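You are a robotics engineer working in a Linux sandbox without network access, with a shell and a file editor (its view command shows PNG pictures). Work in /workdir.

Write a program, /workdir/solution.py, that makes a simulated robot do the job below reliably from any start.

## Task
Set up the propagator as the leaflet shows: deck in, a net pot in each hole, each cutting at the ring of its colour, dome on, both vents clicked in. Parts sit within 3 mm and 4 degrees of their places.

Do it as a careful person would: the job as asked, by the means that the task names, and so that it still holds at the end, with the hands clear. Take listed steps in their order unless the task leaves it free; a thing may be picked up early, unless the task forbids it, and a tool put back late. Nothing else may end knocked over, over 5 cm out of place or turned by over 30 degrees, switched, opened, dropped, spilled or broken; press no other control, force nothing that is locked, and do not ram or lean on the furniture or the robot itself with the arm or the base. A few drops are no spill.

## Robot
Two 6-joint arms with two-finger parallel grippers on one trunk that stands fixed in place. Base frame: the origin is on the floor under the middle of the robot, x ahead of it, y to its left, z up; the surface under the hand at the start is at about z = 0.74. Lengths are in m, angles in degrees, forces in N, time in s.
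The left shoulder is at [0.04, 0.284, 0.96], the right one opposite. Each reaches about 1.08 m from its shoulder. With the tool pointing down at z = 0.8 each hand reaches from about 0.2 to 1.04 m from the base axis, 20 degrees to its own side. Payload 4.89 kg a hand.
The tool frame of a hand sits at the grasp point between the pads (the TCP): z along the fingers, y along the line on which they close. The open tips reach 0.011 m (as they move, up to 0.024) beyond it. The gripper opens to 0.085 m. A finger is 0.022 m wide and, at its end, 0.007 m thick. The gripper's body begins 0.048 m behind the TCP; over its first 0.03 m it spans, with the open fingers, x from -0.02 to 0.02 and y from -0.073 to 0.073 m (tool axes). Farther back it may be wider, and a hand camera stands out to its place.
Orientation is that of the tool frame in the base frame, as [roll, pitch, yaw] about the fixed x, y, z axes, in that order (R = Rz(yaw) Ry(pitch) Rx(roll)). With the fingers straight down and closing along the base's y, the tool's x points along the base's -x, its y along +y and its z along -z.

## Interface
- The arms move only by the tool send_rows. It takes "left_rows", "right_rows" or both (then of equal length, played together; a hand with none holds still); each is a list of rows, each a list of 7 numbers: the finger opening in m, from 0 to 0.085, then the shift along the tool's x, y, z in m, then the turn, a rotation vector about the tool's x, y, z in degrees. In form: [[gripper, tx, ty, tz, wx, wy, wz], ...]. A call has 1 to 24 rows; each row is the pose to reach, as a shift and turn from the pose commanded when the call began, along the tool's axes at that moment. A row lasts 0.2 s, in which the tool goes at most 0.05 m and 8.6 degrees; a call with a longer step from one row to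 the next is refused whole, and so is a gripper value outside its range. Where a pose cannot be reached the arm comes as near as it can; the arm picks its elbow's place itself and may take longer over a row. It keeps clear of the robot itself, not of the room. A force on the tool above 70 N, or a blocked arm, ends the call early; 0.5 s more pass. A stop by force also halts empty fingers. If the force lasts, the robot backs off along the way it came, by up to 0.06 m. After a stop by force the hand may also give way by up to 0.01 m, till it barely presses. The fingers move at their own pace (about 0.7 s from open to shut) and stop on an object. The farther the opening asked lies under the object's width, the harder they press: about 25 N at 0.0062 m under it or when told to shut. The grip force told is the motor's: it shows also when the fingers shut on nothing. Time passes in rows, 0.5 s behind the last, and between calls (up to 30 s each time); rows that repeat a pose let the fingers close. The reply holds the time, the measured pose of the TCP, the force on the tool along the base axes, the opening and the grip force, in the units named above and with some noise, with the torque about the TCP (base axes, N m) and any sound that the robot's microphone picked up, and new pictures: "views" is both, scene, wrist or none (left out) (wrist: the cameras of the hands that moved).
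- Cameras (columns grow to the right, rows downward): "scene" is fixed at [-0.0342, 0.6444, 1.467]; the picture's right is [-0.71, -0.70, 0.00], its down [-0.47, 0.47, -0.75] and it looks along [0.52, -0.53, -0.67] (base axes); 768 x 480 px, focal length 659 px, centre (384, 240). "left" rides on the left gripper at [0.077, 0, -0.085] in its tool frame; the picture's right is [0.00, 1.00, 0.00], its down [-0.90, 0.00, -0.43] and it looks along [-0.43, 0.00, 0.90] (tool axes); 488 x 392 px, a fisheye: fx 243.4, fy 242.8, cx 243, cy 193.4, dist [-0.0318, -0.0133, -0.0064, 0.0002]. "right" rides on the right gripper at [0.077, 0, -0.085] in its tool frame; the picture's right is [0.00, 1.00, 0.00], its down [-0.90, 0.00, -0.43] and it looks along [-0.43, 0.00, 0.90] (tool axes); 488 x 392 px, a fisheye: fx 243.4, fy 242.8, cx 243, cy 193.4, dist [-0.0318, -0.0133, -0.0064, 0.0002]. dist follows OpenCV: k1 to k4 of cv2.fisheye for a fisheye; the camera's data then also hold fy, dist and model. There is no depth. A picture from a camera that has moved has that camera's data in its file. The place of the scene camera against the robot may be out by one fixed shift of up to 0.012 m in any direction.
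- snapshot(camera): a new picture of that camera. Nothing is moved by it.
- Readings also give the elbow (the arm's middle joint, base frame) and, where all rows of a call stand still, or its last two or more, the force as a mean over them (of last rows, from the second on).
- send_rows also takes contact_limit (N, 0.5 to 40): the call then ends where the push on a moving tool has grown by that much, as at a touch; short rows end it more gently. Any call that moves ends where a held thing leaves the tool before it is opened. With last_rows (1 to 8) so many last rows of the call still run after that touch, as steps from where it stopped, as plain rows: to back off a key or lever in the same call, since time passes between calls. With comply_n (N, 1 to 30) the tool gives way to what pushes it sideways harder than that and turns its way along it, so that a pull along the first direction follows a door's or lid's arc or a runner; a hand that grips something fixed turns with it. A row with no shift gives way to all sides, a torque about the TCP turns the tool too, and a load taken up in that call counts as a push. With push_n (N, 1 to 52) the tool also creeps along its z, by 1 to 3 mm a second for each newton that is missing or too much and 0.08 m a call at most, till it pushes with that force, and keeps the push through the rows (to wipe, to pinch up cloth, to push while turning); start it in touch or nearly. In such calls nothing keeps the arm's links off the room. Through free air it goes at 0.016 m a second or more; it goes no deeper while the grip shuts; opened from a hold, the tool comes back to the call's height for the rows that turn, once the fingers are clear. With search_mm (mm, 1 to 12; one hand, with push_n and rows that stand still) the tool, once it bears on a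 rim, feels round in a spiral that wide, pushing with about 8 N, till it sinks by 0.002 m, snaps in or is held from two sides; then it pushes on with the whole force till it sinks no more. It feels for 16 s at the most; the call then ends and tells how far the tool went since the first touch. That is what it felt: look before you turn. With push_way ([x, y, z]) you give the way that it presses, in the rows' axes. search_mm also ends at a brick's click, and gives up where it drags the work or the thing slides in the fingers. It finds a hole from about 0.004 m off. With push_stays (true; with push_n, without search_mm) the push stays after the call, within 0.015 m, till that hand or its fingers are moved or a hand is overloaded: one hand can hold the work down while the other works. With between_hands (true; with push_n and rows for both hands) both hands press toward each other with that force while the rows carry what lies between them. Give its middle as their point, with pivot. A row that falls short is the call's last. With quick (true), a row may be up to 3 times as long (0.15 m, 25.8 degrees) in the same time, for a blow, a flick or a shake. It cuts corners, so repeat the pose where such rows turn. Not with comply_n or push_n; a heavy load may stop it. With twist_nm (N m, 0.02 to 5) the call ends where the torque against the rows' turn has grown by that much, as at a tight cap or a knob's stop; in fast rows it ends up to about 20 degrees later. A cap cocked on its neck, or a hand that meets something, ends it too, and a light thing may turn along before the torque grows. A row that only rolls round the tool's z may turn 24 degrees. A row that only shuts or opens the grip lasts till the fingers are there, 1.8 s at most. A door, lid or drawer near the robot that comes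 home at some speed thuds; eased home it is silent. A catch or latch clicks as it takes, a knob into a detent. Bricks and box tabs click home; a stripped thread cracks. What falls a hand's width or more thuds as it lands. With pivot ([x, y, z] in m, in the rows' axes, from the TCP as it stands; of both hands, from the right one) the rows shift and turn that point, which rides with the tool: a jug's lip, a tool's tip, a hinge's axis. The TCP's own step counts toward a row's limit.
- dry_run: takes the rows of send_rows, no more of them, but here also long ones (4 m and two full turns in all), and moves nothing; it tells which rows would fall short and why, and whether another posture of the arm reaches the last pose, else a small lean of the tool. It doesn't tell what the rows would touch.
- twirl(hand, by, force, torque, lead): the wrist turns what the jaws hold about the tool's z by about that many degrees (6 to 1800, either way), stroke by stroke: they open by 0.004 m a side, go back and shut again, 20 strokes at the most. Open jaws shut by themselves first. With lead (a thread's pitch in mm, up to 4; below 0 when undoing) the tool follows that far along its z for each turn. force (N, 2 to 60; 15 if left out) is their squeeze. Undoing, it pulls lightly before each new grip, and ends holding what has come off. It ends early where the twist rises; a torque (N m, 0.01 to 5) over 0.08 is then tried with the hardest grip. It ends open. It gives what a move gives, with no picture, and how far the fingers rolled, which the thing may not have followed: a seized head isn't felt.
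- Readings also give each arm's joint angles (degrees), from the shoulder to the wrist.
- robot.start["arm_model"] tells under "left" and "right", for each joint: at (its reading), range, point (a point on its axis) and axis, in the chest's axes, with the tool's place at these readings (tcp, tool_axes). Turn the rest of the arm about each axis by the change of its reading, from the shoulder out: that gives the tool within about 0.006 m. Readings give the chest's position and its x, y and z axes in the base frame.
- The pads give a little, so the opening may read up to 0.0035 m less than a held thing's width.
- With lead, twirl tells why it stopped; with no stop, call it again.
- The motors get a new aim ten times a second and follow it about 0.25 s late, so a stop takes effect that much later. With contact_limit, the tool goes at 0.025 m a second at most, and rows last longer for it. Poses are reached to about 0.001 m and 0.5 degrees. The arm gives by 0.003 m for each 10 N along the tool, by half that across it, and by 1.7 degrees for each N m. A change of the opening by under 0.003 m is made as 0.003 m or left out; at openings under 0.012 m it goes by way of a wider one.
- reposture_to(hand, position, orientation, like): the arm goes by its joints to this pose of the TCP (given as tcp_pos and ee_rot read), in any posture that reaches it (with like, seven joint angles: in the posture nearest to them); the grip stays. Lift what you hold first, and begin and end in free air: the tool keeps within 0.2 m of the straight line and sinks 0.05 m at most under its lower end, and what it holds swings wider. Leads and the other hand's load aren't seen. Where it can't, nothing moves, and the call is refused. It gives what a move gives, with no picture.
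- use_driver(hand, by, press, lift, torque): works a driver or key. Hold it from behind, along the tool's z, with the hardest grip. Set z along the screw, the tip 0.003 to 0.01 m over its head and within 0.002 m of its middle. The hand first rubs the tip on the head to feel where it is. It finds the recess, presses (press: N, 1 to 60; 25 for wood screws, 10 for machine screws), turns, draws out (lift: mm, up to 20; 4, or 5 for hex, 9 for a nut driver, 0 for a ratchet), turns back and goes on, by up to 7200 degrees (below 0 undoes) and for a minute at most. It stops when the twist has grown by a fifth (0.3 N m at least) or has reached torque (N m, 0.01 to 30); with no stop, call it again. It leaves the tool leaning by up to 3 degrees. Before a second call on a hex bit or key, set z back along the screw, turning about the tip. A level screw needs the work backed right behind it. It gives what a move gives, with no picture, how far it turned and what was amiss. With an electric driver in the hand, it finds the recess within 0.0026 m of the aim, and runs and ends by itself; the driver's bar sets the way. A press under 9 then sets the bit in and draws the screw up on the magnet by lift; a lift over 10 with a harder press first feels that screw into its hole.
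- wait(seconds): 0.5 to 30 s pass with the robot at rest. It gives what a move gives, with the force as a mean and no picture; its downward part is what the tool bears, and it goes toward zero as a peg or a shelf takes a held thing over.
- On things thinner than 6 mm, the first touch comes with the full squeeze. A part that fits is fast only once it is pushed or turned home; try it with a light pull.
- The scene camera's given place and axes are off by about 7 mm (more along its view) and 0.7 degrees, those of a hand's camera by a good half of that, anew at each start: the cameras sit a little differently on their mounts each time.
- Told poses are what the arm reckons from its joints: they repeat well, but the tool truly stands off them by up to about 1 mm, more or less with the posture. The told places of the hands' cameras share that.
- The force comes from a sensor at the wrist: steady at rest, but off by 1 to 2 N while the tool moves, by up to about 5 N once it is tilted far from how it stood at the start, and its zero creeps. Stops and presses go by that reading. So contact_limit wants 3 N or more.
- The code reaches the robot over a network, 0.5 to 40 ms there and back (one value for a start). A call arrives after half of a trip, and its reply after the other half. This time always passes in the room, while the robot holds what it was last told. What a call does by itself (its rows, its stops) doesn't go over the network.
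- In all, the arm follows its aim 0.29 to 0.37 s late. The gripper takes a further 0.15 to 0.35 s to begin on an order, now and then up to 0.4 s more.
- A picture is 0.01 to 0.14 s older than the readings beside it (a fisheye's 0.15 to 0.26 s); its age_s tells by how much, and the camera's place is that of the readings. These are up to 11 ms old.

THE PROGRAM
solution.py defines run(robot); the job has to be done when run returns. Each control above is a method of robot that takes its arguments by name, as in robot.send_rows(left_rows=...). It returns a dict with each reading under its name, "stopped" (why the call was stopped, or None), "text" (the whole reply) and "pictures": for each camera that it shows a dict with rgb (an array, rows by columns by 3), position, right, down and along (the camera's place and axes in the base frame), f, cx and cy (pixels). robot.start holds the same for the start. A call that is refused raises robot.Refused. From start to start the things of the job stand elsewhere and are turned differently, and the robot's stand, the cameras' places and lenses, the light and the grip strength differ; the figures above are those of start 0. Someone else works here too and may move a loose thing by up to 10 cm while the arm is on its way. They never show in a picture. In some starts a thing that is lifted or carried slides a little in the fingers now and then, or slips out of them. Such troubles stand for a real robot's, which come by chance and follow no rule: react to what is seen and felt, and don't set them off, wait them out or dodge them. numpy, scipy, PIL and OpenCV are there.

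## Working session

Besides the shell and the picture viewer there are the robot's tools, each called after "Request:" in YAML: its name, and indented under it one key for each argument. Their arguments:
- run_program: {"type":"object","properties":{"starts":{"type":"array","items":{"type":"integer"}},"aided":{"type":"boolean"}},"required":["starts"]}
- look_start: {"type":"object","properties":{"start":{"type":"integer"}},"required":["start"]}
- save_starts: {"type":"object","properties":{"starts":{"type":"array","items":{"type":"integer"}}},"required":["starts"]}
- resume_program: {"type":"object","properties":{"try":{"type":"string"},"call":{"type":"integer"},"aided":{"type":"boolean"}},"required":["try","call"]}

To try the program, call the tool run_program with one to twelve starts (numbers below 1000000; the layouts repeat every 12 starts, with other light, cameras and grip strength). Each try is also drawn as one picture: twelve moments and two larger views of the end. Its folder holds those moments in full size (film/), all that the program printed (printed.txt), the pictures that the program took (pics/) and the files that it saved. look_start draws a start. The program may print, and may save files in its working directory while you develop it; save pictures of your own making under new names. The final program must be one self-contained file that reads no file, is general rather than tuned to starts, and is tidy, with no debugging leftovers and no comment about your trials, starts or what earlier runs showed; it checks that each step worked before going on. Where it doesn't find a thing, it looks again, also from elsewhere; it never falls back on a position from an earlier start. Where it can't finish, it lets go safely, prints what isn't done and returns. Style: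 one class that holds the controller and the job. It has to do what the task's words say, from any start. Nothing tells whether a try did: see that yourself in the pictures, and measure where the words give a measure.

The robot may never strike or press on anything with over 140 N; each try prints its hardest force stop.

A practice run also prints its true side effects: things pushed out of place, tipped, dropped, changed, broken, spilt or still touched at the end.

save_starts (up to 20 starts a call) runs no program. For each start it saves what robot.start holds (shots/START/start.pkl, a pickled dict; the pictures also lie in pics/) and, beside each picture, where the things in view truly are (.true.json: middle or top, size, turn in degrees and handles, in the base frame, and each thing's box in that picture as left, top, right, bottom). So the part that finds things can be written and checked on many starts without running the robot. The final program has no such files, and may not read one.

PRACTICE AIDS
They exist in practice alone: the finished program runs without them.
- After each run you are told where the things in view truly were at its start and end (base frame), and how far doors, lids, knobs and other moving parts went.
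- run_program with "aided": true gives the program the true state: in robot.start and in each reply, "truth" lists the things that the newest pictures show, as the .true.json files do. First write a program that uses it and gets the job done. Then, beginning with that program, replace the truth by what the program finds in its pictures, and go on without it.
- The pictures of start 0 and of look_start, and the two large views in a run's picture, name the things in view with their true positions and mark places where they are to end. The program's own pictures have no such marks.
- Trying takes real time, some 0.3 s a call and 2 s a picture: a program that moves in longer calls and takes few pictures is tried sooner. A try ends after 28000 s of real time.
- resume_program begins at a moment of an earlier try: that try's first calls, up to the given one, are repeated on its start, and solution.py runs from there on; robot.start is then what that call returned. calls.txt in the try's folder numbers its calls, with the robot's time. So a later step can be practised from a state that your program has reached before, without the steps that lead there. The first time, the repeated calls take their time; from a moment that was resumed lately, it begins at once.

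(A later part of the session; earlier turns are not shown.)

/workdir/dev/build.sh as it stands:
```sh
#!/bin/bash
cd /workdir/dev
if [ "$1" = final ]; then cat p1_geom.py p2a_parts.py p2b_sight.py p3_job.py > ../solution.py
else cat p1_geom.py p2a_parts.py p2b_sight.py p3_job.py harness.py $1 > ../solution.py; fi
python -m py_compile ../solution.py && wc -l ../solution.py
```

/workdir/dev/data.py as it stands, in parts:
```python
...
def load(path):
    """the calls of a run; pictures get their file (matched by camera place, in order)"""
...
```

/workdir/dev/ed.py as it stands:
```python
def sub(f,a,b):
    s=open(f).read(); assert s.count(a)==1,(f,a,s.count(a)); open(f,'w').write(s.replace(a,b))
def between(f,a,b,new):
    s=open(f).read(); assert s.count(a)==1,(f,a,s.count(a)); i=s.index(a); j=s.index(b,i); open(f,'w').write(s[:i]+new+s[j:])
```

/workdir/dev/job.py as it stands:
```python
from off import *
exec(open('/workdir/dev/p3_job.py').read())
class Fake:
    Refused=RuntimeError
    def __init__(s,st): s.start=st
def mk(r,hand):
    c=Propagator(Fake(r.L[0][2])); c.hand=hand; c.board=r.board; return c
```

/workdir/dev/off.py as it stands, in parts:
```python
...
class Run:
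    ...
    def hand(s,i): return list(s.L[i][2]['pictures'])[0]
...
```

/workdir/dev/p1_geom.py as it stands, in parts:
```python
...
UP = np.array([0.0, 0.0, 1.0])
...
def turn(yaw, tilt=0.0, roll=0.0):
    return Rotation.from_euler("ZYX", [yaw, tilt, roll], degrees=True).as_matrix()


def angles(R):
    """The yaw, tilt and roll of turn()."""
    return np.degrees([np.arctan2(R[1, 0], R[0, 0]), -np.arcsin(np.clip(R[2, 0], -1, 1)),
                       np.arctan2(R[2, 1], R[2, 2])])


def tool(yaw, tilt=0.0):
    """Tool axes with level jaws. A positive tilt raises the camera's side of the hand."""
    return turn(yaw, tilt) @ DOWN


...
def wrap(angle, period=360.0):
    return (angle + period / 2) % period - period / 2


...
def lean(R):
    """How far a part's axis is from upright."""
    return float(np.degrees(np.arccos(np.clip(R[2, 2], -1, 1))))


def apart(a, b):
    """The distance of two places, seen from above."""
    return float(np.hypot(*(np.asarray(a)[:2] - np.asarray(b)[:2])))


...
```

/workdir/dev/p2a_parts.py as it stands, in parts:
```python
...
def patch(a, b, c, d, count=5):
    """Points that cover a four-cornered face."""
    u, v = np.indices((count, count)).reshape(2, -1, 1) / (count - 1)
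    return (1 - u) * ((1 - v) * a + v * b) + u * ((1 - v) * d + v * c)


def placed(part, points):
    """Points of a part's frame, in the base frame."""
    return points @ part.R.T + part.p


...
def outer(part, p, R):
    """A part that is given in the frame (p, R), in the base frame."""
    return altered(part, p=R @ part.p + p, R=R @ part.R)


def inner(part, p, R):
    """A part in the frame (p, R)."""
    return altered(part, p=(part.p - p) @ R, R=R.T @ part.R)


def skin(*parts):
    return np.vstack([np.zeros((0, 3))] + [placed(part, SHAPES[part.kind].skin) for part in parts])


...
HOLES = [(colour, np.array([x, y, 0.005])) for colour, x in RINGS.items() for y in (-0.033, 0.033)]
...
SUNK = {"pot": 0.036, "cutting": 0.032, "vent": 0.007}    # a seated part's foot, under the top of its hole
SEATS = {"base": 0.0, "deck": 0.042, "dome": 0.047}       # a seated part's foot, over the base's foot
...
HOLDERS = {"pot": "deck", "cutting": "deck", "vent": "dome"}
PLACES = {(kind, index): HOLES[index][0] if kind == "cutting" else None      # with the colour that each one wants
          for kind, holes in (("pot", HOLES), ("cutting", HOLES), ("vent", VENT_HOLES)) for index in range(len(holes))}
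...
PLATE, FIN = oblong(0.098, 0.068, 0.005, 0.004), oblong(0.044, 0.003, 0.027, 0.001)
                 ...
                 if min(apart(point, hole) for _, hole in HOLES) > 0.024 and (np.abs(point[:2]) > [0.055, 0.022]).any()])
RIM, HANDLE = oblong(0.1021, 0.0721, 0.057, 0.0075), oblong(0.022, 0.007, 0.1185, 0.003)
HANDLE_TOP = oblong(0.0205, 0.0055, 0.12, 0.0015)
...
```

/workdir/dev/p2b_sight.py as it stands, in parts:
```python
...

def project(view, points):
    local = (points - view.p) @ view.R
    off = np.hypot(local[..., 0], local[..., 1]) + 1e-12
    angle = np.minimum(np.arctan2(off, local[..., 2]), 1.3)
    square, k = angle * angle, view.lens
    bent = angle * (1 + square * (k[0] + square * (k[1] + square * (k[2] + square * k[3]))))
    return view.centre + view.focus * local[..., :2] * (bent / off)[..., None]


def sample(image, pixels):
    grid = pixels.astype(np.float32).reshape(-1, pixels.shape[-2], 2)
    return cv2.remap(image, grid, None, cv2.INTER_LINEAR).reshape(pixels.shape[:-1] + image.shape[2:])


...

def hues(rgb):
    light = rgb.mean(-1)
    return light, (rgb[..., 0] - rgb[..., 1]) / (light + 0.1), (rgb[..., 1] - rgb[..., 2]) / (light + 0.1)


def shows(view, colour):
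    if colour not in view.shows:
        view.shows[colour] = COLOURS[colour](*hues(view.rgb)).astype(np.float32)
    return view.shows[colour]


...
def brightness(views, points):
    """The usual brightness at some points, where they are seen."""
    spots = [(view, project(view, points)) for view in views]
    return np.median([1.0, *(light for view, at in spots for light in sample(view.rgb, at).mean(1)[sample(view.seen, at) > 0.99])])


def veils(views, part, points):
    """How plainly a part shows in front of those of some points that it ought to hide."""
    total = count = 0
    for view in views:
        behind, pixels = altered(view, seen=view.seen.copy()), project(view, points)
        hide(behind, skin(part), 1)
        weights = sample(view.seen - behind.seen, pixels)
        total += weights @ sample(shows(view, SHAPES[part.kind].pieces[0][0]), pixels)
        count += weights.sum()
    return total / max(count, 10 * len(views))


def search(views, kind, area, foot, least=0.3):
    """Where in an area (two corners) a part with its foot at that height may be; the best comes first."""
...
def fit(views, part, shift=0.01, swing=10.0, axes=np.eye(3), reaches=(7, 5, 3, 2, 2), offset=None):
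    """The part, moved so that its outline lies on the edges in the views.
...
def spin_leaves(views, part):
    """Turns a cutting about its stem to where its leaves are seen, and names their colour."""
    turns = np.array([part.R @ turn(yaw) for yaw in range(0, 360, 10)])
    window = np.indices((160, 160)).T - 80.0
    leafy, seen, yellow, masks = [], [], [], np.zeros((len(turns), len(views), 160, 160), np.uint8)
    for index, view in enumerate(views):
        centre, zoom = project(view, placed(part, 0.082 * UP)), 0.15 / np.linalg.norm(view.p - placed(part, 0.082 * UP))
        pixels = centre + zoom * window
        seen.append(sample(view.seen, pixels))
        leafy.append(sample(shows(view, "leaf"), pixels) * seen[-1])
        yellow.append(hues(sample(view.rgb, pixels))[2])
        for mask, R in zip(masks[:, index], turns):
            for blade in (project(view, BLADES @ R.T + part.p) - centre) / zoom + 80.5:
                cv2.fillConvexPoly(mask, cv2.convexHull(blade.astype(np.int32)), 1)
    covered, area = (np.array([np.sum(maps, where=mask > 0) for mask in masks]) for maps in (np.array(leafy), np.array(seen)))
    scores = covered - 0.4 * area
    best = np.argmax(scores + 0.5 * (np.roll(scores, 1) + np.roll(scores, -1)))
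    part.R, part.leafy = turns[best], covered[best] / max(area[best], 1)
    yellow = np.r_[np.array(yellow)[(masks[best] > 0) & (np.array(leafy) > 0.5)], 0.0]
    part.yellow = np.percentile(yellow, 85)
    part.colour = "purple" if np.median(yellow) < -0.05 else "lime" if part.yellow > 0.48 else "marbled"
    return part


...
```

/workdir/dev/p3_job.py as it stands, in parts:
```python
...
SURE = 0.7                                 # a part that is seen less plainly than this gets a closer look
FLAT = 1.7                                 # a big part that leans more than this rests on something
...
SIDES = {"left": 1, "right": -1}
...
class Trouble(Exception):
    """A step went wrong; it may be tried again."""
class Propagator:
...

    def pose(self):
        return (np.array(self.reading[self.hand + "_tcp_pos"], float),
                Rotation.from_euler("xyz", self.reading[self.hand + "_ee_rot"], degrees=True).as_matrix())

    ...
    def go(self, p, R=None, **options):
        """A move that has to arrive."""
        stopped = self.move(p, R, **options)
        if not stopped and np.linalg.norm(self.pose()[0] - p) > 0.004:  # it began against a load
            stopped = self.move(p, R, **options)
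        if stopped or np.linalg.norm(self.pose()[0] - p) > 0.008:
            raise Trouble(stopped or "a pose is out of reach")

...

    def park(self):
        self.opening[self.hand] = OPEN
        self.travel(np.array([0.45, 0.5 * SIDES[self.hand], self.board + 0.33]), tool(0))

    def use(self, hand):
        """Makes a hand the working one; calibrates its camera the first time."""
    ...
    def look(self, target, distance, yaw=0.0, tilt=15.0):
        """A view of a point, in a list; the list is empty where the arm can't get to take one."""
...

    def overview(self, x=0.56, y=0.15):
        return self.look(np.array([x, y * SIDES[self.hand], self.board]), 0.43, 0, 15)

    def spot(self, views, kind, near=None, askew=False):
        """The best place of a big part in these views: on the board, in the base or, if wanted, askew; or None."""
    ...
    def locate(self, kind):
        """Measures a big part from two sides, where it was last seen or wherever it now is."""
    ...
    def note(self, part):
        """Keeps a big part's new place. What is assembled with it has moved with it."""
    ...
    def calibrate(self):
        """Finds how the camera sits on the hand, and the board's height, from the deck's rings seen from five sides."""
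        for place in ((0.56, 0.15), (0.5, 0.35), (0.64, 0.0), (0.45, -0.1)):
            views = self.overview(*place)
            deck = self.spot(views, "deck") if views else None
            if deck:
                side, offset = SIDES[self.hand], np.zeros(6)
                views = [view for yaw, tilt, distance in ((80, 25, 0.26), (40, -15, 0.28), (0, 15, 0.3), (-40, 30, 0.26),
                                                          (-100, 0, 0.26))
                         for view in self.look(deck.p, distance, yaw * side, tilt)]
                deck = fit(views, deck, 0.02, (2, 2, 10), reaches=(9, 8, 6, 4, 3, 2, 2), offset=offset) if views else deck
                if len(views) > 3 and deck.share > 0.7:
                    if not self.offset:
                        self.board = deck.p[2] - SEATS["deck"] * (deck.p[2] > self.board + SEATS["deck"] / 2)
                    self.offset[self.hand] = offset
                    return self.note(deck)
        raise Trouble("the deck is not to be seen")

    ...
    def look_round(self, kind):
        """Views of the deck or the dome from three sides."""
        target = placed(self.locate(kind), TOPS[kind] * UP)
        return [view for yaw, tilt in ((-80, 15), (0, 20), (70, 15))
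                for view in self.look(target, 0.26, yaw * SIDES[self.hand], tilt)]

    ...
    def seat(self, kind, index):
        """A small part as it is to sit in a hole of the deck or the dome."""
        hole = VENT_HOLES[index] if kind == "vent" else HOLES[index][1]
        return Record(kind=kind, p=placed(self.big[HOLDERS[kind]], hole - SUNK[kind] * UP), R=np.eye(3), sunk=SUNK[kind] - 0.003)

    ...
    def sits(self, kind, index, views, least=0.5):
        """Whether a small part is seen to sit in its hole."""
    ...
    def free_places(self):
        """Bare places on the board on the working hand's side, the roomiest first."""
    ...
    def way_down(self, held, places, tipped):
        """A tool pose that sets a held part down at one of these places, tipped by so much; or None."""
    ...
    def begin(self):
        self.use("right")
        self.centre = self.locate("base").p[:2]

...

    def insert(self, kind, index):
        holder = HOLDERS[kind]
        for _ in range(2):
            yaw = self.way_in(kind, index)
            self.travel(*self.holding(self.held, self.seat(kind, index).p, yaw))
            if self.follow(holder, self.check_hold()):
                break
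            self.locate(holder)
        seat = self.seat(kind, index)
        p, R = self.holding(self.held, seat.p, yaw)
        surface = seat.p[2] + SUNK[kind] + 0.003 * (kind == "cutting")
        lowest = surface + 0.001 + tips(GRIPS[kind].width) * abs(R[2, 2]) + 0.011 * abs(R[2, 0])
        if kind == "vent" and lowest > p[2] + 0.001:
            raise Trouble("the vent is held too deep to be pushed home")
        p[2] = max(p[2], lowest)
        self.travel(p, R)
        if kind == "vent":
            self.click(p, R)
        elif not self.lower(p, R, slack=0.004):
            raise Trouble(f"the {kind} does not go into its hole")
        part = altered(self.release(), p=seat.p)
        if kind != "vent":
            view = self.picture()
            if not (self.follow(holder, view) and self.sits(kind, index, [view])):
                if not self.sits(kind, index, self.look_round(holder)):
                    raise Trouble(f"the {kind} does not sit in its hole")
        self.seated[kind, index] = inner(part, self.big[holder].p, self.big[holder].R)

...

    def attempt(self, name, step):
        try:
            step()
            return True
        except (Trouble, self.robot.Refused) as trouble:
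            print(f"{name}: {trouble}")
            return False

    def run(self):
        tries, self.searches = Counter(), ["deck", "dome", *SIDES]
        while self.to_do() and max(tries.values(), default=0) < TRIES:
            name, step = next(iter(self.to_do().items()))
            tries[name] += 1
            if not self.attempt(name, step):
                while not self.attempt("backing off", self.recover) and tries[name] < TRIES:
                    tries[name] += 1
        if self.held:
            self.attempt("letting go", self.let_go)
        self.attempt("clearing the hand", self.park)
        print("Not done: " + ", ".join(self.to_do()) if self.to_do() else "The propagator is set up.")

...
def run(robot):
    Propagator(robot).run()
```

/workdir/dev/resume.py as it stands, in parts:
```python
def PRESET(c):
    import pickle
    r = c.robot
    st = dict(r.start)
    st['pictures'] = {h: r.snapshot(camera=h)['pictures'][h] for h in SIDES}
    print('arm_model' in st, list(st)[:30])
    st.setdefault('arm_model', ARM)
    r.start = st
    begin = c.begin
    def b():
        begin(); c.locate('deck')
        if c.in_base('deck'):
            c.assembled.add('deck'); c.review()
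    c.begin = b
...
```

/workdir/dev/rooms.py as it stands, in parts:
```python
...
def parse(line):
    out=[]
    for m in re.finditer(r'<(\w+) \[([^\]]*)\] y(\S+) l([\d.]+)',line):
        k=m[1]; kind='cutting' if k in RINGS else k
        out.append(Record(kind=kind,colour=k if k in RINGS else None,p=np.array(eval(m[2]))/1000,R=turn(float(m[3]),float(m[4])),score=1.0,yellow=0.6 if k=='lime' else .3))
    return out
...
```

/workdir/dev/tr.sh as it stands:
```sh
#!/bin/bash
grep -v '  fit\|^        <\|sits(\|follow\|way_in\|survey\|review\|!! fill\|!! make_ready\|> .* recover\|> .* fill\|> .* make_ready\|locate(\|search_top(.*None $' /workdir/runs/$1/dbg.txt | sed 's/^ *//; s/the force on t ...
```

```bash
cd /workdir/dev; cat > resume2.py <<'EOF'

def PRESET(c):
    r = c.robot
    st = dict(r.start)
    st['pictures'] = {h: r.snapshot(camera=h)['pictures'][h] for h in SIDES}
    st.setdefault('arm_model', ARM)
    r.start = st
    def b():
        import pickle
        for h in SIDES:
            c.hand = h; p, R = c.pose(); c.go(np.r_[p[:2], max(p[2], 1.05)], R)
        c.offset = {h: np.array(v) / 1000 for h, v in OFF.items()}; c.board = BRD
        c.big = {k: Record(kind=k, p=np.array(p) / 1000, R=turn(y)) for k, (p, y) in BIG.items()}
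        c.big['dome'].sunk = 0.012
        c.centre = c.big['base'].p[:2]; c.assembled = set(c.big); c.hand = 'right'; c.use('left'); c.use('right')
        for kind, i in PLACES:
            if kind != 'vent': c.seated[kind, i] = inner(c.seat(kind, i), c.big['deck'].p, c.big['deck'].R)
        c.overview()
        views = c.look_round('dome')
        for i in range(2):
            if c.sits('vent', i, views, .3): c.seated['vent', i] = inner(c.seat('vent', i), c.big['dome'].p, c.big['dome'].R)
    c.begin = b
EOF
cat > mkres.py <<'EOF'
import sys
from rooms import *
r=Run(sys.argv[1]); T=open(r.dir+'/dbg.txt').read().split('\n'); big={}
for l in T:
    m=re.match(r' *\[(\d+)',l)
    if m and int(m[1])>int(sys.argv[2]): break
    for k in ('base','deck','dome'):
        if 'locate(%s) ='%k in l: p=parse(l)[0]; big[k]=((p.p*1000).round(1).tolist(),float(angles(p.R)[0]))
open('res.py','w').write(open('resume2.py').read()+'OFF=%r\nBRD=%r\nBIG=%r\nARM=%r\n'%({h:(o*1000).tolist() for h,o in r.off.items()},r.board,big,r.L[0][2]['arm_model']))
print(big)
EOF
python mkres.py 018_start64 551; ./build.sh res.py
```

```text
{'base': ([590.5, -9.6, 749.6], 90.2), 'deck': ([590.0, -10.2, 791.6], 89.9), 'dome': ([590.8, -10.4, 796.6], -89.9)}
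1485 ../solution.py
```

Request:
resume_program:
  try: "018_start64"
  call: 551
  aided: true

```text
start 64: the program ran to its end; ended at 1009 s after 30 calls; force stops 0; side effects: none; picture: runs/019_start64/film.png
truly, at the start (base frame, m): green propagator base middle [0.59, -0.01, 0.777], turned -90.0 degrees; grey cell deck middle [0.595, -0.275, 0.762], turned -90.0 degrees; black net pot middle [0.418, 0.404, 0.768], turned 108.0 degrees; lime cutting middle [0.435, -0.203, 0.801], turned 0.0 degrees; black net pot middle [0.435, 0.336, 0.768], turned 67.0 degrees; lime cutting middle [0.47, -0.415, 0.801], turned -31.0 degrees; black net pot middle [0.375, 0.248, 0.768], turned -15.0 degrees; marbled cutting middle [0.38, -0.063, 0.801], turned -79.0 degrees; black net pot middle [0.442, 0.125, 0.768], turned 176.0 degrees; marbled cutting middle [0.382, -0.273, 0.801], turned 49.0 degrees; black net pot middle [0.372, 0.103, 0.768], turned -125.0 degrees; purple cutting middle [0.468, -0.123, 0.801], turned -40.0 degrees; black net pot middle [0.435, 0.06, 0.768], turned -90.0 degrees; purple cutting middle [0.473, -0.292, 0.801], turned 156.0 degrees; clear propagator dome middle [0.616, 0.26, 0.809], turned 51.0 degrees; orange air vent middle [0.46, -0.008, 0.758], turned -90.0 degrees
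truly, at the end (base frame, m): green propagator base middle [0.59, -0.01, 0.777], turned -90.0 degrees; grey cell deck middle [0.59, -0.01, 0.804], turned -90.0 degrees; black net pot middle [0.557, -0.07, 0.779], turned -150.0 degrees; lime cutting middle [0.623, 0.05, 0.816], turned 36.0 degrees; black net pot middle [0.623, -0.07, 0.779], turned 87.0 degrees; lime cutting middle [0.558, 0.049, 0.816], turned 25.0 degrees; black net pot middle [0.557, -0.01, 0.779], turned 42.0 degrees; marbled cutting middle [0.623, -0.011, 0.816], turned -38.0 degrees; black net pot middle [0.624, -0.01, 0.779], turned -123.0 degrees; marbled cutting middle [0.557, -0.01, 0.816], turned -33.0 degrees; black net pot middle [0.558, 0.05, 0.779], turned -114.0 degrees; purple cutting middle [0.623, -0.07, 0.816], turned -52.0 degrees; black net pot middle [0.623, 0.05, 0.779], turned 5.0 degrees; purple cutting middle [0.557, -0.071, 0.816], turned -150.0 degrees; clear propagator dome middle [0.591, -0.011, 0.856], turned -90.0 degrees; orange air vent middle [0.496, 0.016, 0.758], turned 177.0 degrees

  File "solution.py", line 1443, in <lambda>
    survey=lambda c: ''.join('\n        ' + _fmt(p, c) + ' %.2f' % p.score for p in c.loose + [c.big[k] for k in ('dome',) if k in c.big])).items():
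                     ~~~~~~~^^^^^^^^^^^^^^^^^^^^^^^^^^^^^^^^^^^^^^^^^^^^^^^^^^^^^^^^^^^^^^^^^^^^^^^^^^^^^^^^^^^^^^^^^^^^^^^^^^^^^^^^^^^^^^
  File "solution.py", line 1443, in <genexpr>
    survey=lambda c: ''.join('\n        ' + _fmt(p, c) + ' %.2f' % p.score for p in c.loose + [c.big[k] for k in ('dome',) if k in c.big])).items():
                                                                   ^^^^^^^
AttributeError: 'types.SimpleNamespace' object has no attribute 'score'. Did you mean: 'share'?
```

```bash
cd /workdir/dev; sed -i 's/R=turn(y)) for k/R=turn(y), score=1) for k/' resume2.py; python mkres.py 018_start64 551; ./build.sh res.py
```

```text
{'base': ([590.5, -9.6, 749.6], 90.2), 'deck': ([590.0, -10.2, 791.6], 89.9), 'dome': ([590.8, -10.4, 796.6], -89.9)}
1485 ../solution.py
```

Request:
resume_program:
  try: "018_start64"
  call: 551
  aided: true

```text
start 64: the program ran to its end; ended at 1231 s after 149 calls; force stops 0; side effects: none; picture: runs/020_start64/film.png
truly, at the start (base frame, m): green propagator base middle [0.59, -0.01, 0.777], turned -90.0 degrees; grey cell deck middle [0.595, -0.275, 0.762], turned -90.0 degrees; black net pot middle [0.418, 0.404, 0.768], turned 108.0 degrees; lime cutting middle [0.435, -0.203, 0.801], turned 0.0 degrees; black net pot middle [0.435, 0.336, 0.768], turned 67.0 degrees; lime cutting middle [0.47, -0.415, 0.801], turned -31.0 degrees; black net pot middle [0.375, 0.248, 0.768], turned -15.0 degrees; marbled cutting middle [0.38, -0.063, 0.801], turned -79.0 degrees; black net pot middle [0.442, 0.125, 0.768], turned 176.0 degrees; marbled cutting middle [0.382, -0.273, 0.801], turned 49.0 degrees; black net pot middle [0.372, 0.103, 0.768], turned -125.0 degrees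; purple cutting middle [0.468, -0.123, 0.801], turned -40.0 degrees; black net pot middle [0.435, 0.06, 0.768], turned -90.0 degrees; purple cutting middle [0.473, -0.292, 0.801], turned 156.0 degrees; clear propagator dome middle [0.616, 0.26, 0.809], turned 51.0 degrees; orange air vent middle [0.46, -0.008, 0.758], turned -90.0 degrees
truly, at the end (base frame, m): green propagator base middle [0.59, -0.01, 0.777], turned -90.0 degrees; grey cell deck middle [0.59, -0.01, 0.804], turned -90.0 degrees; black net pot middle [0.557, -0.07, 0.779], turned -150.0 degrees; lime cutting middle [0.623, 0.05, 0.816], turned 36.0 degrees; black net pot middle [0.623, -0.07, 0.779], turned 87.0 degrees; lime cutting middle [0.558, 0.049, 0.816], turned 25.0 degrees; black net pot middle [0.557, -0.011, 0.779], turned 42.0 degrees; marbled cutting middle [0.623, -0.011, 0.816], turned -38.0 degrees; black net pot middle [0.624, -0.01, 0.779], turned -123.0 degrees; marbled cutting middle [0.557, -0.01, 0.816], turned -33.0 degrees; black net pot middle [0.558, 0.05, 0.779], turned -114.0 degrees; purple cutting middle [0.623, -0.07, 0.816], turned -52.0 degrees; black net pot middle [0.623, 0.05, 0.779], turned 5.0 degrees; purple cutting middle [0.557, -0.071, 0.816], turned -150.0 degrees; clear propagator dome middle [0.591, -0.011, 0.856], turned -90.0 degrees; orange air vent middle [0.591, -0.069, 0.897], turned 63.0 degrees
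The propagator is set up.
```

```bash
cd /workdir/dev; ./tr.sh 020_start64 | head -70
```

```text
[51] inspect() = None [<vent [496.2, 17.1, 768.4] y176.0 l179.9 s0.92 err[0.2, 1.1, 0.9] t180>]
[51 1044s] > left pick <vent [496.2, 17.1, 768.4] y176.0 l179.9 s0.92 err[0.2, 1.1, 0.9] t180> R[0.0, -20.0, 0.0]
[56] lower() = True [494.6, 16.3, 777.6] f[0.6, 1.3, 1.0] t[-0.17, 0.15, -0.04]
[58] pick() = None held <vent [3.1, -0.0, 8.9] y4.3 l19.1 s0.89> w32.0 -> <vent [494.6, 15.9, 798.2] y175.9 l179.0 s0.89 err[-1.2, -0.2, -0.3] t180>
[61] check_hold() = view held <vent [3.1, -0.0, 8.9] y4.3 l19.1 s0.93> w32.0 -> <vent [494.5, 16.0, 928.4] y175.9 l179.0 s0.93 err[-1.3, -0.1, -0.1] t180>
[64] STOPPED  9 (left hand): force w [0.4353 0.3654 0.7779] [0.5 0.9 1.4]
[64] lower() = True [435.3, 365.4, 777.9] f[0.5, 0.9, 1.4] t[-0.14, 0.13, -0.02]
[66] release() = <vent [435.3, 365.4, 768.5] y176.2 l179.8 s0.93 err[-0.7, -0.7, 1.0] t180> 
[73] inspect() = None [<vent [437.1, 366.2, 767.6] y-178.6 l179.9 s0.99 err[1.1, 0.2, 0.1] t180>]
[73 1089s] > left pick <vent [437.1, 366.2, 767.6] y-178.6 l179.9 s0.99 err[1.1, 0.2, 0.1] t180> R[-60.0, -45.0, 0.0]
[79] lower() = True [431.3, 374.6, 775.0] f[2.0, 0.7, 2.5] t[0.16, 0.37, -0.17]
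[81] pick() = None held <vent [-1.4, 0.0, 12.1] y-68.4 l42.5 s0.94> w31.2 -> <vent [435.9, 366.5, 796.9] y-178.3 l177.7 s0.94 err[-0.9, 0.2, -0.6] t180>
[84] check_hold() = view held <vent [-1.4, 0.0, 12.1] y-68.4 l42.5 s0.78> w31.2 -> <vent [436.0, 366.7, 849.6] y-178.4 l177.7 s0.78 err[-0.8, 0.4, -0.9] t180>
[89] STOPPED  8 (left hand): force w [0.4245 0.3839 0.7727] [2.6 0.8 4.3]
[89] lower() = True [424.5, 383.9, 772.7] f[2.6, 0.8, 4.3] t[0.29, 0.4, -0.23]
[91] release() = <vent [429.0, 375.9, 764.7] y34.0 l82.0 s0.78 err[-0.4, 1.7, 1.1] t90> 
[98] inspect() = None [<vent [430.5, 374.1, 764.6] y-64.0 l88.1 s0.96 err[1.2, -0.2, -0.0] t90>]
[98 1137s] > left pick <vent [430.5, 374.1, 764.6] y-64.0 l88.1 s0.96 err[1.2, -0.2, -0.0] t90> R[-60.4, 45.0, -0.0]
[104] lower() = True [443.7, 350.3, 780.2] f[-0.8, -1.1, -0.4] t[0.15, -0.07, -0.14]
[106] pick() = None held <vent [7.8, 0.1, 30.6] y-179.8 l138.4 s0.98> w31.2 -> <vent [430.1, 374.0, 794.0] y-67.8 l86.7 s0.98 err[-0.3, -0.3, -0.5] t90>
[109] check_hold() = view held <vent [7.8, 0.1, 30.6] y-179.8 l138.4 s0.97> w31.2 -> <vent [430.0, 373.6, 844.3] y-67.6 l86.6 s0.97 err[-0.3, -0.6, -0.1] t90>
[113] STOPPED  9 (left hand): force w [0.4282 0.3781 0.7776] [2.  0.7 2.9]
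[113] lower() = True [428.2, 378.1, 777.6] f[2.0, 0.7, 2.9] t[0.1, 0.32, -0.14]
[115] release() = <vent [435.7, 365.6, 749.6] y-60.3 l0.7 s0.97 err[0.5, -0.4, 1.1] t0> 
[122] inspect() = None [<vent [436.1, 366.9, 749.6] y-0.5 l0.0 s0.86 err[1.1, 0.9, 1.1] t0>]
[122 1180s] > left pick <vent [436.1, 366.9, 749.6] y-0.5 l0.0 s0.86 err[1.1, 0.9, 1.1] t0> R[-60.0, -0.0, 0.0]
[127] lower() = True [435.5, 367.1, 783.0] f[0.9, 0.2, -0.2] t[-0.02, 0.15, 0.03]
[129] pick() = None held <vent [-0.3, 0.0, 33.5] y120.3 l179.5 s0.96> w31.2 -> <vent [435.3, 366.5, 780.1] y-0.4 l0.0 s0.96 err[-0.7, 0.5, 0.6] t0>
[132] check_hold() = view held <vent [-0.3, 0.0, 33.5] y120.3 l179.5 s0.88> w31.2 -> <vent [591.6, -68.3, 931.4] y-0.4 l0.2 s0.88 err[-0.4, -0.3, -0.1] t1>
[135] lower() = True [590.3, -68.0, 922.4] f[0.9, 0.4, -0.3] t[-0.04, 0.14, 0.02]
[136] STOPPED  11 (left hand): force  [ 0.5902 -0.0688  0.9212] [-1.1  2.   1.6]
[136] heard snap [ 0.5902 -0.0688  0.9212] [-1.1  2.   1.6]
[136] click() = None [590.2, -68.8, 921.2]
[138] release() = <vent [590.3, -69.2, 887.7] y-0.4 l0.2 s0.88 err[-0.6, -0.3, 0.2] t0> 
[148] check() = None 
END calls 149 sim 1230 s real 543 s
```

```bash
cd /workdir/dev; python - <<'EOF'
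from data import load
L=load('018_start62')
s=open('resume.py').read().split('ARM = {')[0].replace("    print('arm_model' in st, list(st)[:30])\n","").replace("        begin();","        for h in SIDES:\n            c.hand = h; p, R = c.pose(); c.go(np.r_[p[:2], max(p[2], 1.05)], R)\n        c.hand = None; begin();")
open('res.py','w').write(s+'ARM=%r\n'%L[0][2]['arm_model'])
EOF
./build.sh res.py
```

```text
1476 ../solution.py
```

Request:
resume_program:
  try: "018_start62"
  call: 374
  aided: true

```text
start 62: the program ran to its end; ended at 1045 s after 196 calls; force stops 0; side effects: none; picture: runs/021_start62/film.png
truly, at the start (base frame, m): green propagator base middle [0.64, 0.04, 0.777], turned -90.0 degrees; grey cell deck middle [0.645, -0.225, 0.762], turned -90.0 degrees; black net pot middle [0.507, 0.441, 0.768], turned 34.0 degrees; lime cutting middle [0.543, -0.181, 0.801], turned 92.0 degrees; black net pot middle [0.43, 0.364, 0.768], turned -150.0 degrees; lime cutting middle [0.476, -0.438, 0.756], turned -6.0 degrees; black net pot middle [0.485, 0.299, 0.768], turned -90.0 degrees; marbled cutting middle [0.514, -0.071, 0.801], turned 92.0 degrees; black net pot middle [0.485, 0.236, 0.768], turned -90.0 degrees; marbled cutting middle [0.444, -0.197, 0.801], turned -165.0 degrees; black net pot middle [0.434, 0.171, 0.768], turned 177.0 degrees; purple cutting middle [0.442, -0.126, 0.801], turned -153.0 degrees; black net pot middle [0.485, 0.11, 0.768], turned -90.0 degrees; purple cutting middle [0.427, -0.33, 0.801], turned -33.0 degrees; clear propagator dome middle [0.641, 0.284, 0.809], turned 33.0 degrees; orange air vent middle [0.488, 0.053, 0.758], turned -105.0 degrees
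truly, at the end (base frame, m): green propagator base middle [0.64, 0.04, 0.777], turned -90.0 degrees; grey cell deck middle [0.64, 0.039, 0.804], turned -90.0 degrees; black net pot middle [0.607, -0.02, 0.779], turned 136.0 degrees; lime cutting middle [0.672, 0.099, 0.816], turned 158.0 degrees; black net pot middle [0.673, -0.021, 0.779], turned -124.0 degrees; lime cutting middle [0.606, 0.099, 0.816], turned 3.0 degrees; black net pot middle [0.607, 0.039, 0.779], turned -34.0 degrees; marbled cutting middle [0.672, 0.04, 0.816], turned -160.0 degrees; black net pot middle [0.672, 0.039, 0.779], turned -145.0 degrees; marbled cutting middle [0.607, 0.039, 0.816], turned 145.0 degrees; black net pot middle [0.606, 0.099, 0.779], turned -150.0 degrees; purple cutting middle [0.672, -0.021, 0.816], turned 130.0 degrees; black net pot middle [0.672, 0.099, 0.779], turned 6.0 degrees; purple cutting middle [0.607, -0.019, 0.816], turned 31.0 degrees; clear propagator dome middle [0.64, 0.04, 0.856], turned 90.0 degrees; orange air vent middle [0.64, -0.018, 0.897], turned -104.0 degrees
The propagator is set up.
```

```bash
cd /workdir/dev; for f in p1_geom.py p2a_parts.py p2b_sight.py p3_job.py; do awk -v f=$f 'length>120 {print f":"FNR": "length": "$0}' $f; done; ./build.sh final; python -m pyflakes ../solution.py 2>&1 | head; python - <<'EOF'
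import ast,re
s=open('/workdir/solution.py').read(); t=ast.parse(s)
names=[n.name for n in ast.walk(t) if isinstance(n,ast.FunctionDef)]+[x.id for n in t.body if isinstance(n,ast.Assign) for y in n.targets for x in ast.walk(y) if isinstance(x,ast.Name)]
print('unused:',[n for n in names if len(re.findall(r'\b'+n+r'\b',s))<2])
print('no doc:',[n.name for n in ast.walk(t) if isinstance(n,ast.FunctionDef) and not ast.get_docstring(n)])
EOF
```

```text
p2a_parts.py:63: 124: BARE = np.array([point for point in patch(*PLATE[2::4] * [0.95, 0.93, 1], count=50)     # off the holes and the fin's shadow
p2a_parts.py:64: 121:                  if min(apart(point, hole) for _, hole in HOLES) > 0.024 and (np.abs(point[:2]) > [0.055, 0.022]).any()])
p2a_parts.py:128: 125:     "clear": lambda light, red, yellow: 3 * (np.log(light + 0.05) + red + yellow),  # falls at glass, not at the board's edge
p2b_sight.py:84: 131:     return np.median([1.0, *(light for view, at in spots for light in sample(view.rgb, at).mean(1)[sample(view.seen, at) > 0.99])])
p2b_sight.py:187: 122:             rows.append(np.c_[slopes @ axes, np.cross(points - placed(part, middle), slopes) @ axes, np.ones(len(points)),
p2b_sight.py:211: 125:     guesses = [guess for rise in np.arange(-0.03, 0.1, 0.015) for guess in search(views, kind, area, board + rise, 0.15)[:2]]
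p2b_sight.py:232: 126:     covered, area = (np.array([np.sum(maps, where=mask > 0) for mask in masks]) for maps in (np.array(leafy), np.array(seen)))
p2b_sight.py:251: 121:     waves = np.abs(np.fft.rfft([sample(view.rgb, project(view, ring)).mean(1) for view in views for ring in rings])) ** 2
p3_job.py:136: 122:         tops = np.interp(np.hypot(body[:, 0], body[:, 1]) + 0.025, beside[order], np.maximum.accumulate(points[order, 2]))
p3_job.py:168: 122:         """A view from where the hand is, once it is at rest. It leaves out the fingers and, unless wanted, their load."""
p3_job.py:212: 121:             guesses = [guess for guess in guesses if guess.p[2] > self.board or apart(guess.p, self.big["base"].p) > 0.1]
p3_job.py:215: 128:         fits = [fit(views, guess, (0.02, 0.02, 0.01 if len(views) > 1 else 0.003), (1, 1, 10) if kind == "base" else (4, 4, 10),
p3_job.py:258: 122:             self.big.update({kind: outer(inner(self.big[kind], old.p, old.R), part.p, part.R) for kind in self.assembled})
p3_job.py:265: 133:         off = apart(part.p, [0, 0]) / 0.006, (part.p[2] - SEATS[kind]) / 0.004, wrap(angles(part.R)[0], 180) / 4, lean(part.R) / FLAT
p3_job.py:275: 121:                 views = [view for yaw, tilt, distance in ((80, 25, 0.26), (40, -15, 0.28), (0, 15, 0.3), (-40, 30, 0.26),
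p3_job.py:278: 122:                 deck = fit(views, deck, 0.02, (2, 2, 10), reaches=(9, 8, 6, 4, 3, 2, 2), offset=offset) if views else deck
p3_job.py:317: 121:         """Whether a part that was seen rests on the table, the board or a stand. One that is upright is set straight."""
p3_job.py:374: 129:         return Record(kind=kind, p=placed(self.big[HOLDERS[kind]], hole - SUNK[kind] * UP), R=np.eye(3), sunk=SUNK[kind] - 0.003)
p3_job.py:391: 122:         return part.share > least and np.linalg.norm(placed(part, seat.sunk * UP) - placed(seat, seat.sunk * UP)) < 0.0035
p3_job.py:486: 131:         later = [other for other in range(len(HOLES)) if kind == "cutting" and other != index and (kind, other) not in self.seated]
p3_job.py:565: 129:             down = next(filter(None, (self.way_down(self.held, self.free_places(), tipped) for tipped in (0, 7, 82, 180))), None)
p3_job.py:578: 130:         near = sorted((other for other in self.loose if other is not part and other.score > SURE and apart(other.p, touch) < 0.1),
p3_job.py:594: 131:         views = [view for x, y in ((-0.08, 0), (0.03, 0.08), (0.03, -0.08)) for view in self.look(target + [x, y, 0], 0.25, 0, 20)]
p3_job.py:596: 121:         for guess in search(views, part.kind, (target[:2] - 0.06, target[:2] + 0.06), self.board, 0.42) if views else []:
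p3_job.py:740: 122:         """Puts a pot or a cutting into the deck, or a vent into the dome. One that is hard to take is only made ready."""
p3_job.py:810: 130:         steps += [(f"the {kind} for {colour} ring {index % 2 + 1}", (kind, index) in self.seated, partial(self.fill, kind, index))
1382 ../solution.py
python3.13: No module named pyflakes
unused: ['__init__']
no doc: ['turn', 'wrap', 'unit', 'ramp', 'circle', 'altered', 'skin', 'project', 'sample', 'hues', 'shows', 'run', '__init__', 'pose', 'width', 'send', 'grip', 'park', 'hide_load', 'overview', 'begin', 'insert', 'attempt', 'run', 'goal']
```

```bash
cd /workdir/dev; cp p2a_parts.py p2a_v4.py; cp p2b_sight.py p2b_v4.py; cat > e.py <<'EOF'
from ed import *
f='p2a_parts.py'
between(f,'BARE = np.array(','RIM, HANDLE','''BARE = np.array([point for point in patch(*PLATE[2::4] * [0.95, 0.93, 1], count=50)     # the deck's plain grey
                 if min(apart(point, hole) for _, hole in HOLES) > 0.024
                 and (np.abs(point[:2]) > [0.055, 0.022]).any()])
''')
sub(f,"(np.log(light + 0.05) + red + yellow),  # falls at glass, not at the board's edge","(np.log(light + 0.05) + red + yellow),   # falls at the dome's wall")
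f='p2b_sight.py'
between(f,'''    spots = [(view, project(view, points))''','''

def veils''','''    lights = [1.0]
    for view in views:
        pixels = project(view, points)
        lights.extend(sample(view.rgb, pixels).mean(1)[sample(view.seen, pixels) > 0.99])
    return np.median(lights)
''')
sub(f,'''            rows.append(np.c_[slopes @ axes, np.cross(points - placed(part, middle), slopes) @ axes, np.ones(len(points)),
                              -slopes @ view.R, -np.cross(points - view.p, slopes) @ view.R])''',
'''            rows.append(np.c_[slopes @ axes, np.cross(points - placed(part, middle), slopes) @ axes,
                              np.ones(len(points)), -slopes @ view.R, -np.cross(points - view.p, slopes) @ view.R])''')
sub(f,'''    guesses = [guess for rise in np.arange(-0.03, 0.1, 0.015) for guess in search''','''    guesses = [guess for rise in np.arange(-0.03, 0.1, 0.015)
               for guess in search''')
sub(f,'''    covered, area = (np.array([np.sum(maps, where=mask > 0) for mask in masks]) for maps in (np.array(leafy), np.array(seen)))''',
'''    leafy, seen = np.array(leafy), np.array(seen)
    covered, area = (np.array([np.sum(maps, where=mask > 0) for mask in masks]) for maps in (leafy, seen))''')
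sub(f,'(np.array(leafy) > 0.5)','(leafy > 0.5)')
sub(f,'''    waves = np.abs(np.fft.rfft([sample(view.rgb, project(view, ring)).mean(1) for view in views for ring in rings])) ** 2''',
'''    lights = [sample(view.rgb, project(view, ring)).mean(1) for view in views for ring in rings]
    waves = np.abs(np.fft.rfft(lights)) ** 2''')
sub(f,'''def project(view, points):
''','''def project(view, points):
    """The pixels at which a fisheye view shows points."""
''')
sub(f,'''def hues(rgb):
''','''def hues(rgb):
    """Brightness, red against green, and green against blue."""
''')
sub(f,'''def shows(view, colour):
''','''def shows(view, colour):
    """How well each pixel of a view shows a colour."""
''')
sub('p1_geom.py','''def skin(*parts):
''','''def skin(*parts):
    """Points on the outside of some parts."""
''')
f='p3_job.py'
sub(f,'''        tops = np.interp(np.hypot(body[:, 0], body[:, 1]) + 0.025, beside[order], np.maximum.accumulate(points[order, 2]))''',
'''        highest = np.maximum.accumulate(points[order, 2])
        tops = np.interp(np.hypot(body[:, 0], body[:, 1]) + 0.025, beside[order], highest)''')
sub(f,'"""A view from where the hand is, once it is at rest. It leaves out the fingers and, unless wanted, their load."""',
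      '"""A view from the resting hand. It leaves out the fingers and, unless wanted, their load."""')
sub(f,'''            guesses = [guess for guess in guesses if guess.p[2] > self.board or apart(guess.p, self.big["base"].p) > 0.1]''',
'''            guesses = [guess for guess in guesses
                       if guess.p[2] > self.board or apart(guess.p, self.big["base"].p) > 0.1]''')
sub(f,'''        fits = [fit(views, guess, (0.02, 0.02, 0.01 if len(views) > 1 else 0.003), (1, 1, 10) if kind == "base" else (4, 4, 10),
                    reaches=(12, 10, 7, 5, 3, 2, 2)) for guess in guesses]''',
'''        shift, swing = (0.02, 0.02, 0.01 if len(views) > 1 else 0.003), (1, 1, 10) if kind == "base" else (4, 4, 10)
        fits = [fit(views, guess, shift, swing, reaches=(12, 10, 7, 5, 3, 2, 2)) for guess in guesses]''')
sub(f,'''            self.big.update({kind: outer(inner(self.big[kind], old.p, old.R), part.p, part.R) for kind in self.assembled})''',
'''            for kind in self.assembled:
                self.big[kind] = outer(inner(self.big[kind], old.p, old.R), part.p, part.R)''')
sub(f,'''        off = apart(part.p, [0, 0]) / 0.006, (part.p[2] - SEATS[kind]) / 0.004, wrap(angles(part.R)[0], 180) / 4, lean(part.R) / FLAT
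        return np.abs(off).max() < leeway''','''        off = apart(part.p, [0, 0]), part.p[2] - SEATS[kind], wrap(angles(part.R)[0], 180), lean(part.R)
        return (np.abs(off) < leeway * np.array([0.006, 0.004, 4, FLAT])).all()''')
between(f,'''        for place in ((0.56, 0.15), (0.5, 0.35)''','''        raise Trouble("the deck is not to be seen")''','''        stops = ((80, 25, 0.26), (40, -15, 0.28), (0, 15, 0.3), (-40, 30, 0.26), (-100, 0, 0.26))
        for place in ((0.56, 0.15), (0.5, 0.35), (0.64, 0.0), (0.45, -0.1)):
            views = self.overview(*place)
            deck = self.spot(views, "deck") if views else None
            views = [view for yaw, tilt, distance in stops if deck
                     for view in self.look(deck.p, distance, yaw * SIDES[self.hand], tilt)]
            if len(views) > 3:
                offset = np.zeros(6)
                deck = fit(views, deck, 0.02, (2, 2, 10), reaches=(9, 8, 6, 4, 3, 2, 2), offset=offset)
                if deck.share > 0.7:
                    if not self.offset:
                        self.board = deck.p[2] - SEATS["deck"] * (deck.p[2] > self.board + SEATS["deck"] / 2)
                    self.offset[self.hand] = offset
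                    return self.note(deck)
''')
sub(f,'"""Whether a part that was seen rests on the table, the board or a stand. One that is upright is set straight."""',
      '"""Whether a part that was seen rests on the table, the board or a stand. An upright one is set straight."""')
sub(f,'''        return Record(kind=kind, p=placed(self.big[HOLDERS[kind]], hole - SUNK[kind] * UP), R=np.eye(3), sunk=SUNK[kind] - 0.003)''',
'''        foot = placed(self.big[HOLDERS[kind]], hole - SUNK[kind] * UP)
        return Record(kind=kind, p=foot, R=np.eye(3), sunk=SUNK[kind] - 0.003)''')
sub(f,'''        return part.share > least and np.linalg.norm(placed(part, seat.sunk * UP) - placed(seat, seat.sunk * UP)) < 0.0035''',
'''        off = np.linalg.norm(placed(part, seat.sunk * UP) - placed(seat, seat.sunk * UP))
        return part.share > least and off < 0.0035''')
sub(f,'''        later = [other for other in range(len(HOLES)) if kind == "cutting" and other != index and (kind, other) not in self.seated]''',
'''        later = [other for other in range(len(HOLES))
                 if kind == "cutting" and other != index and (kind, other) not in self.seated]''')
sub(f,'''            down = next(filter(None, (self.way_down(self.held, self.free_places(), tipped) for tipped in (0, 7, 82, 180))), None)''',
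'''            places = self.free_places()
            down = next(filter(None, (self.way_down(self.held, places, tipped) for tipped in (0, 7, 82, 180))), None)''')
sub(f,'''        near = sorted((other for other in self.loose if other is not part and other.score > SURE and apart(other.p, touch) < 0.1),
                      key=lambda other: apart(other.p, touch))''',
'''        near = [other for other in sorted(self.loose, key=lambda other: apart(other.p, touch))
                if other is not part and other.score > SURE and apart(other.p, touch) < 0.1]''')
sub(f,'''        views = [view for x, y in ((-0.08, 0), (0.03, 0.08), (0.03, -0.08)) for view in self.look(target + [x, y, 0], 0.25, 0, 20)]
''','''        views = [view for x, y in ((-0.08, 0), (0.03, 0.08), (0.03, -0.08))
                 for view in self.look(target + [x, y, 0], 0.25, 0, 20)]
        area = target[:2] - 0.06, target[:2] + 0.06
''')
sub(f,'search(views, part.kind, (target[:2] - 0.06, target[:2] + 0.06), self.board, 0.42)','search(views, part.kind, area, self.board, 0.42)')
sub(f,'"""Puts a pot or a cutting into the deck, or a vent into the dome. One that is hard to take is only made ready."""',
      '"""Puts a small part into its hole. One that lies or is hard to take is only made ready for the next try."""')
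sub(f,'''        steps += [(f"the {kind} for {colour} ring {index % 2 + 1}", (kind, index) in self.seated, partial(self.fill, kind, index))
''','''        steps += [(f"the {kind} for {colour} ring {index % 2 + 1}", (kind, index) in self.seated,
                   partial(self.fill, kind, index))
''')
sub(f,'''    def pose(self):
''','''    def pose(self):
        """The place and the axes of the working hand's tool."""
''')
sub(f,'''    def park(self):
''','''    def park(self):
        """Takes the working hand, open, up and out to its own side."""
''')
sub(f,'''    def overview(self, x=0.56, y=0.15):
''','''    def overview(self, x=0.56, y=0.15):
        """A view of the bench from high up; y counts towards the working hand's side."""
''')
sub(f,'''    def insert(self, kind, index):
''','''    def insert(self, kind, index):
        """Carries the held part to its hole, lets it down, and makes sure that it sits there."""
''')
sub(f,'''    def attempt(self, name, step):
        try:
            step()
            return True
        except (Trouble, self.robot.Refused) as trouble:''','''    def attempt(self, name, step):
        """Runs a step; tells whether it worked, and prints why if not."""
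        try:
            step()
            return True
        except (Trouble, self.robot.Refused, ValueError, LookupError, cv2.error) as trouble:''')
sub(f,'''    def run(self):
''','''    def run(self):
        """Does the first step that is not done, until none is left or one has failed too often."""
''')
EOF
python e.py;  for f in p1_geom.py p2a_parts.py p2b_sight.py p3_job.py; do awk -v f=$f 'length>120 {print f":"FNR": "length": "$0}' $f; done; ./build.sh final; cp ../solution.py final_a.py; grep -n '#' ../solution.py | cut -c1-170 | sed 's/  */ /g' | awk -F'#' '{print $2}' | sort -u | head -80
```

```text
p3_job.py:136: 122:         tops = np.interp(np.hypot(body[:, 0], body[:, 1]) + 0.025, beside[order], np.maximum.accumulate(points[order, 2]))
p3_job.py:168: 122:         """A view from where the hand is, once it is at rest. It leaves out the fingers and, unless wanted, their load."""
p3_job.py:212: 121:             guesses = [guess for guess in guesses if guess.p[2] > self.board or apart(guess.p, self.big["base"].p) > 0.1]
p3_job.py:215: 128:         fits = [fit(views, guess, (0.02, 0.02, 0.01 if len(views) > 1 else 0.003), (1, 1, 10) if kind == "base" else (4, 4, 10),
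p3_job.py:258: 122:             self.big.update({kind: outer(inner(self.big[kind], old.p, old.R), part.p, part.R) for kind in self.assembled})
p3_job.py:265: 133:         off = apart(part.p, [0, 0]) / 0.006, (part.p[2] - SEATS[kind]) / 0.004, wrap(angles(part.R)[0], 180) / 4, lean(part.R) / FLAT
p3_job.py:275: 121:                 views = [view for yaw, tilt, distance in ((80, 25, 0.26), (40, -15, 0.28), (0, 15, 0.3), (-40, 30, 0.26),
p3_job.py:278: 122:                 deck = fit(views, deck, 0.02, (2, 2, 10), reaches=(9, 8, 6, 4, 3, 2, 2), offset=offset) if views else deck
p3_job.py:317: 121:         """Whether a part that was seen rests on the table, the board or a stand. One that is upright is set straight."""
p3_job.py:374: 129:         return Record(kind=kind, p=placed(self.big[HOLDERS[kind]], hole - SUNK[kind] * UP), R=np.eye(3), sunk=SUNK[kind] - 0.003)
p3_job.py:391: 122:         return part.share > least and np.linalg.norm(placed(part, seat.sunk * UP) - placed(seat, seat.sunk * UP)) < 0.0035
p3_job.py:486: 131:         later = [other for other in range(len(HOLES)) if kind == "cutting" and other != index and (kind, other) not in self.seated]
p3_job.py:565: 129:             down = next(filter(None, (self.way_down(self.held, self.free_places(), tipped) for tipped in (0, 7, 82, 180))), None)
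p3_job.py:578: 130:         near = sorted((other for other in self.loose if other is not part and other.score > SURE and apart(other.p, touch) < 0.1),
p3_job.py:594: 131:         views = [view for x, y in ((-0.08, 0), (0.03, 0.08), (0.03, -0.08)) for view in self.look(target + [x, y, 0], 0.25, 0, 20)]
p3_job.py:596: 121:         for guess in search(views, part.kind, (target[:2] - 0.06, target[:2] + 0.06), self.board, 0.42) if views else []:
p3_job.py:740: 122:         """Puts a pot or a cutting into the deck, or a vent into the dome. One that is hard to take is only made ready."""
p3_job.py:810: 130:         steps += [(f"the {kind} for {colour} ring {index % 2 + 1}", (kind, index) in self.seated, partial(self.fill, kind, index))
1392 ../solution.py
 ------------------------------------------------------------ handling
 ------------------------------------------------------------ looking
 ------------------------------------------------------------ moving
 ------------------------------------------------------------ planning
 ------------------------------------------------------------ the job
 ---------------------------------------------------------------- fitting outlines
 ---------------------------------------------------------------- geometry
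 ---------------------------------------------------------------- pictures
 ---------------------------------------------------------------- the hand
 ---------------------------------------------------------------- the parts
 ---------------------------------------------------------------- the robot
 How well a pixel shows each colour, from its brightness and two hues. The board reads 1, 0, 0.
 a big part that leans more than this rests on something
 a deck in it hides its green floor
 a part that is seen less plainly than this gets a closer look
 a seated part's foot, over the base's foot
 a seated part's foot, under the top of its hole
 a small part has slid or tipped only where that is plain to see
 an empty hole is as dark as a pot, but not out to the flange's edge
 and squared it to their pads
 base, deck and dome
 falls at the dome's wall
 for each step
 it began against a load
 it has fallen into its place
 it has to be taken again, from its top
 it is nearly as round from every side, but only its top has slots
 it is the dark of the holes
 its clear edge shows against the board
 leaves hide the plug, and a stand its foot
 marks: points that show a colour (weight > 0) or do not (weight < 0), all about one height
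 of each camera
 of the work: where the base was first seen
 only where the wall is seen from inside
 pieces: convex bodies whose outlines are fitted, each with its colour
 pose, the edges' bias in pixels, and the camera's offset
 skin: points that the hand keeps clear of
 small parts that are not in their places
 taken with the camera low, it can be turned far
 that part where it is to be put back
 the base is as green as the handle, but lower
 the deck's plain grey
 the dome hides the base
 the fingers have centred it
 the hand has to keep clear of it
 the hands keep out of the robot's own beam: ahead of it or above it
 the height of the board, until it is measured
 the height of the cuttings' ring stands
 the knuckles have to pass the leaves
 the others by kind and hole, in the frame of deck or dome
 the part in the hand, in the tool's frame
 the sounds since this was last cleared
 the thickness of the board that the parts stand on
 the views of each side, while they are up to date
 the working hand; the other one waits aside
 their two pieces hide each other's edges
 those of them that are in their places
 tool poses at which a grasp has failed
 where deck and dome last stood on the board
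 where else to look for a part that is missing
 where the holes are
 whether the finished work has been looked over
 which of them has fallen and not been found again
 with the colour that each one wants
 z: where the pads take a part; depth: how far the tips go past that; wide: the opening to come withTraceback (most recent call last):
  File "/workdir/dev/e.py", line 42, in <module>
    sub('p1_geom.py','''def skin(*parts):
    ~~~^^^^^^^^^^^^^^^^^^^^^^^^^^^^^^^^^^
    ''','''def skin(*parts):
    ^^^^^^^^^^^^^^^^^^^^^^^^
        """Points on the outside of some parts."""
        ^^^^^^^^^^^^^^^^^^^^^^^^^^^^^^^^^^^^^^^^^^
    ''')
    ^^^^
  File "/workdir/dev/ed.py", line 2, in sub
    s=open(f).read(); assert s.count(a)==1,(f,a,s.count(a)); open(f,'w').write(s.replace(a,b))
                             ^^^^^^^^^^^^^
AssertionError: ('p1_geom.py', 'def skin(*parts):\n', 0)
```

```bash
cd /workdir/dev; cp p2a_v4.py p2a_parts.py; cp p2b_v4.py p2b_sight.py; sed -i "s/sub('p1_geom.py','''def skin/sub('p2a_parts.py','''def skin/" e.py; python e.py;  for f in p1_geom.py p2a_parts.py p2b_sight.py p3_job.py; do awk -v f=$f 'length>120 {print f":"FNR": "length": "$0}' $f; done; ./build.sh final; cp ../solution.py final_a.py
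```

```text
1409 ../solution.py
```

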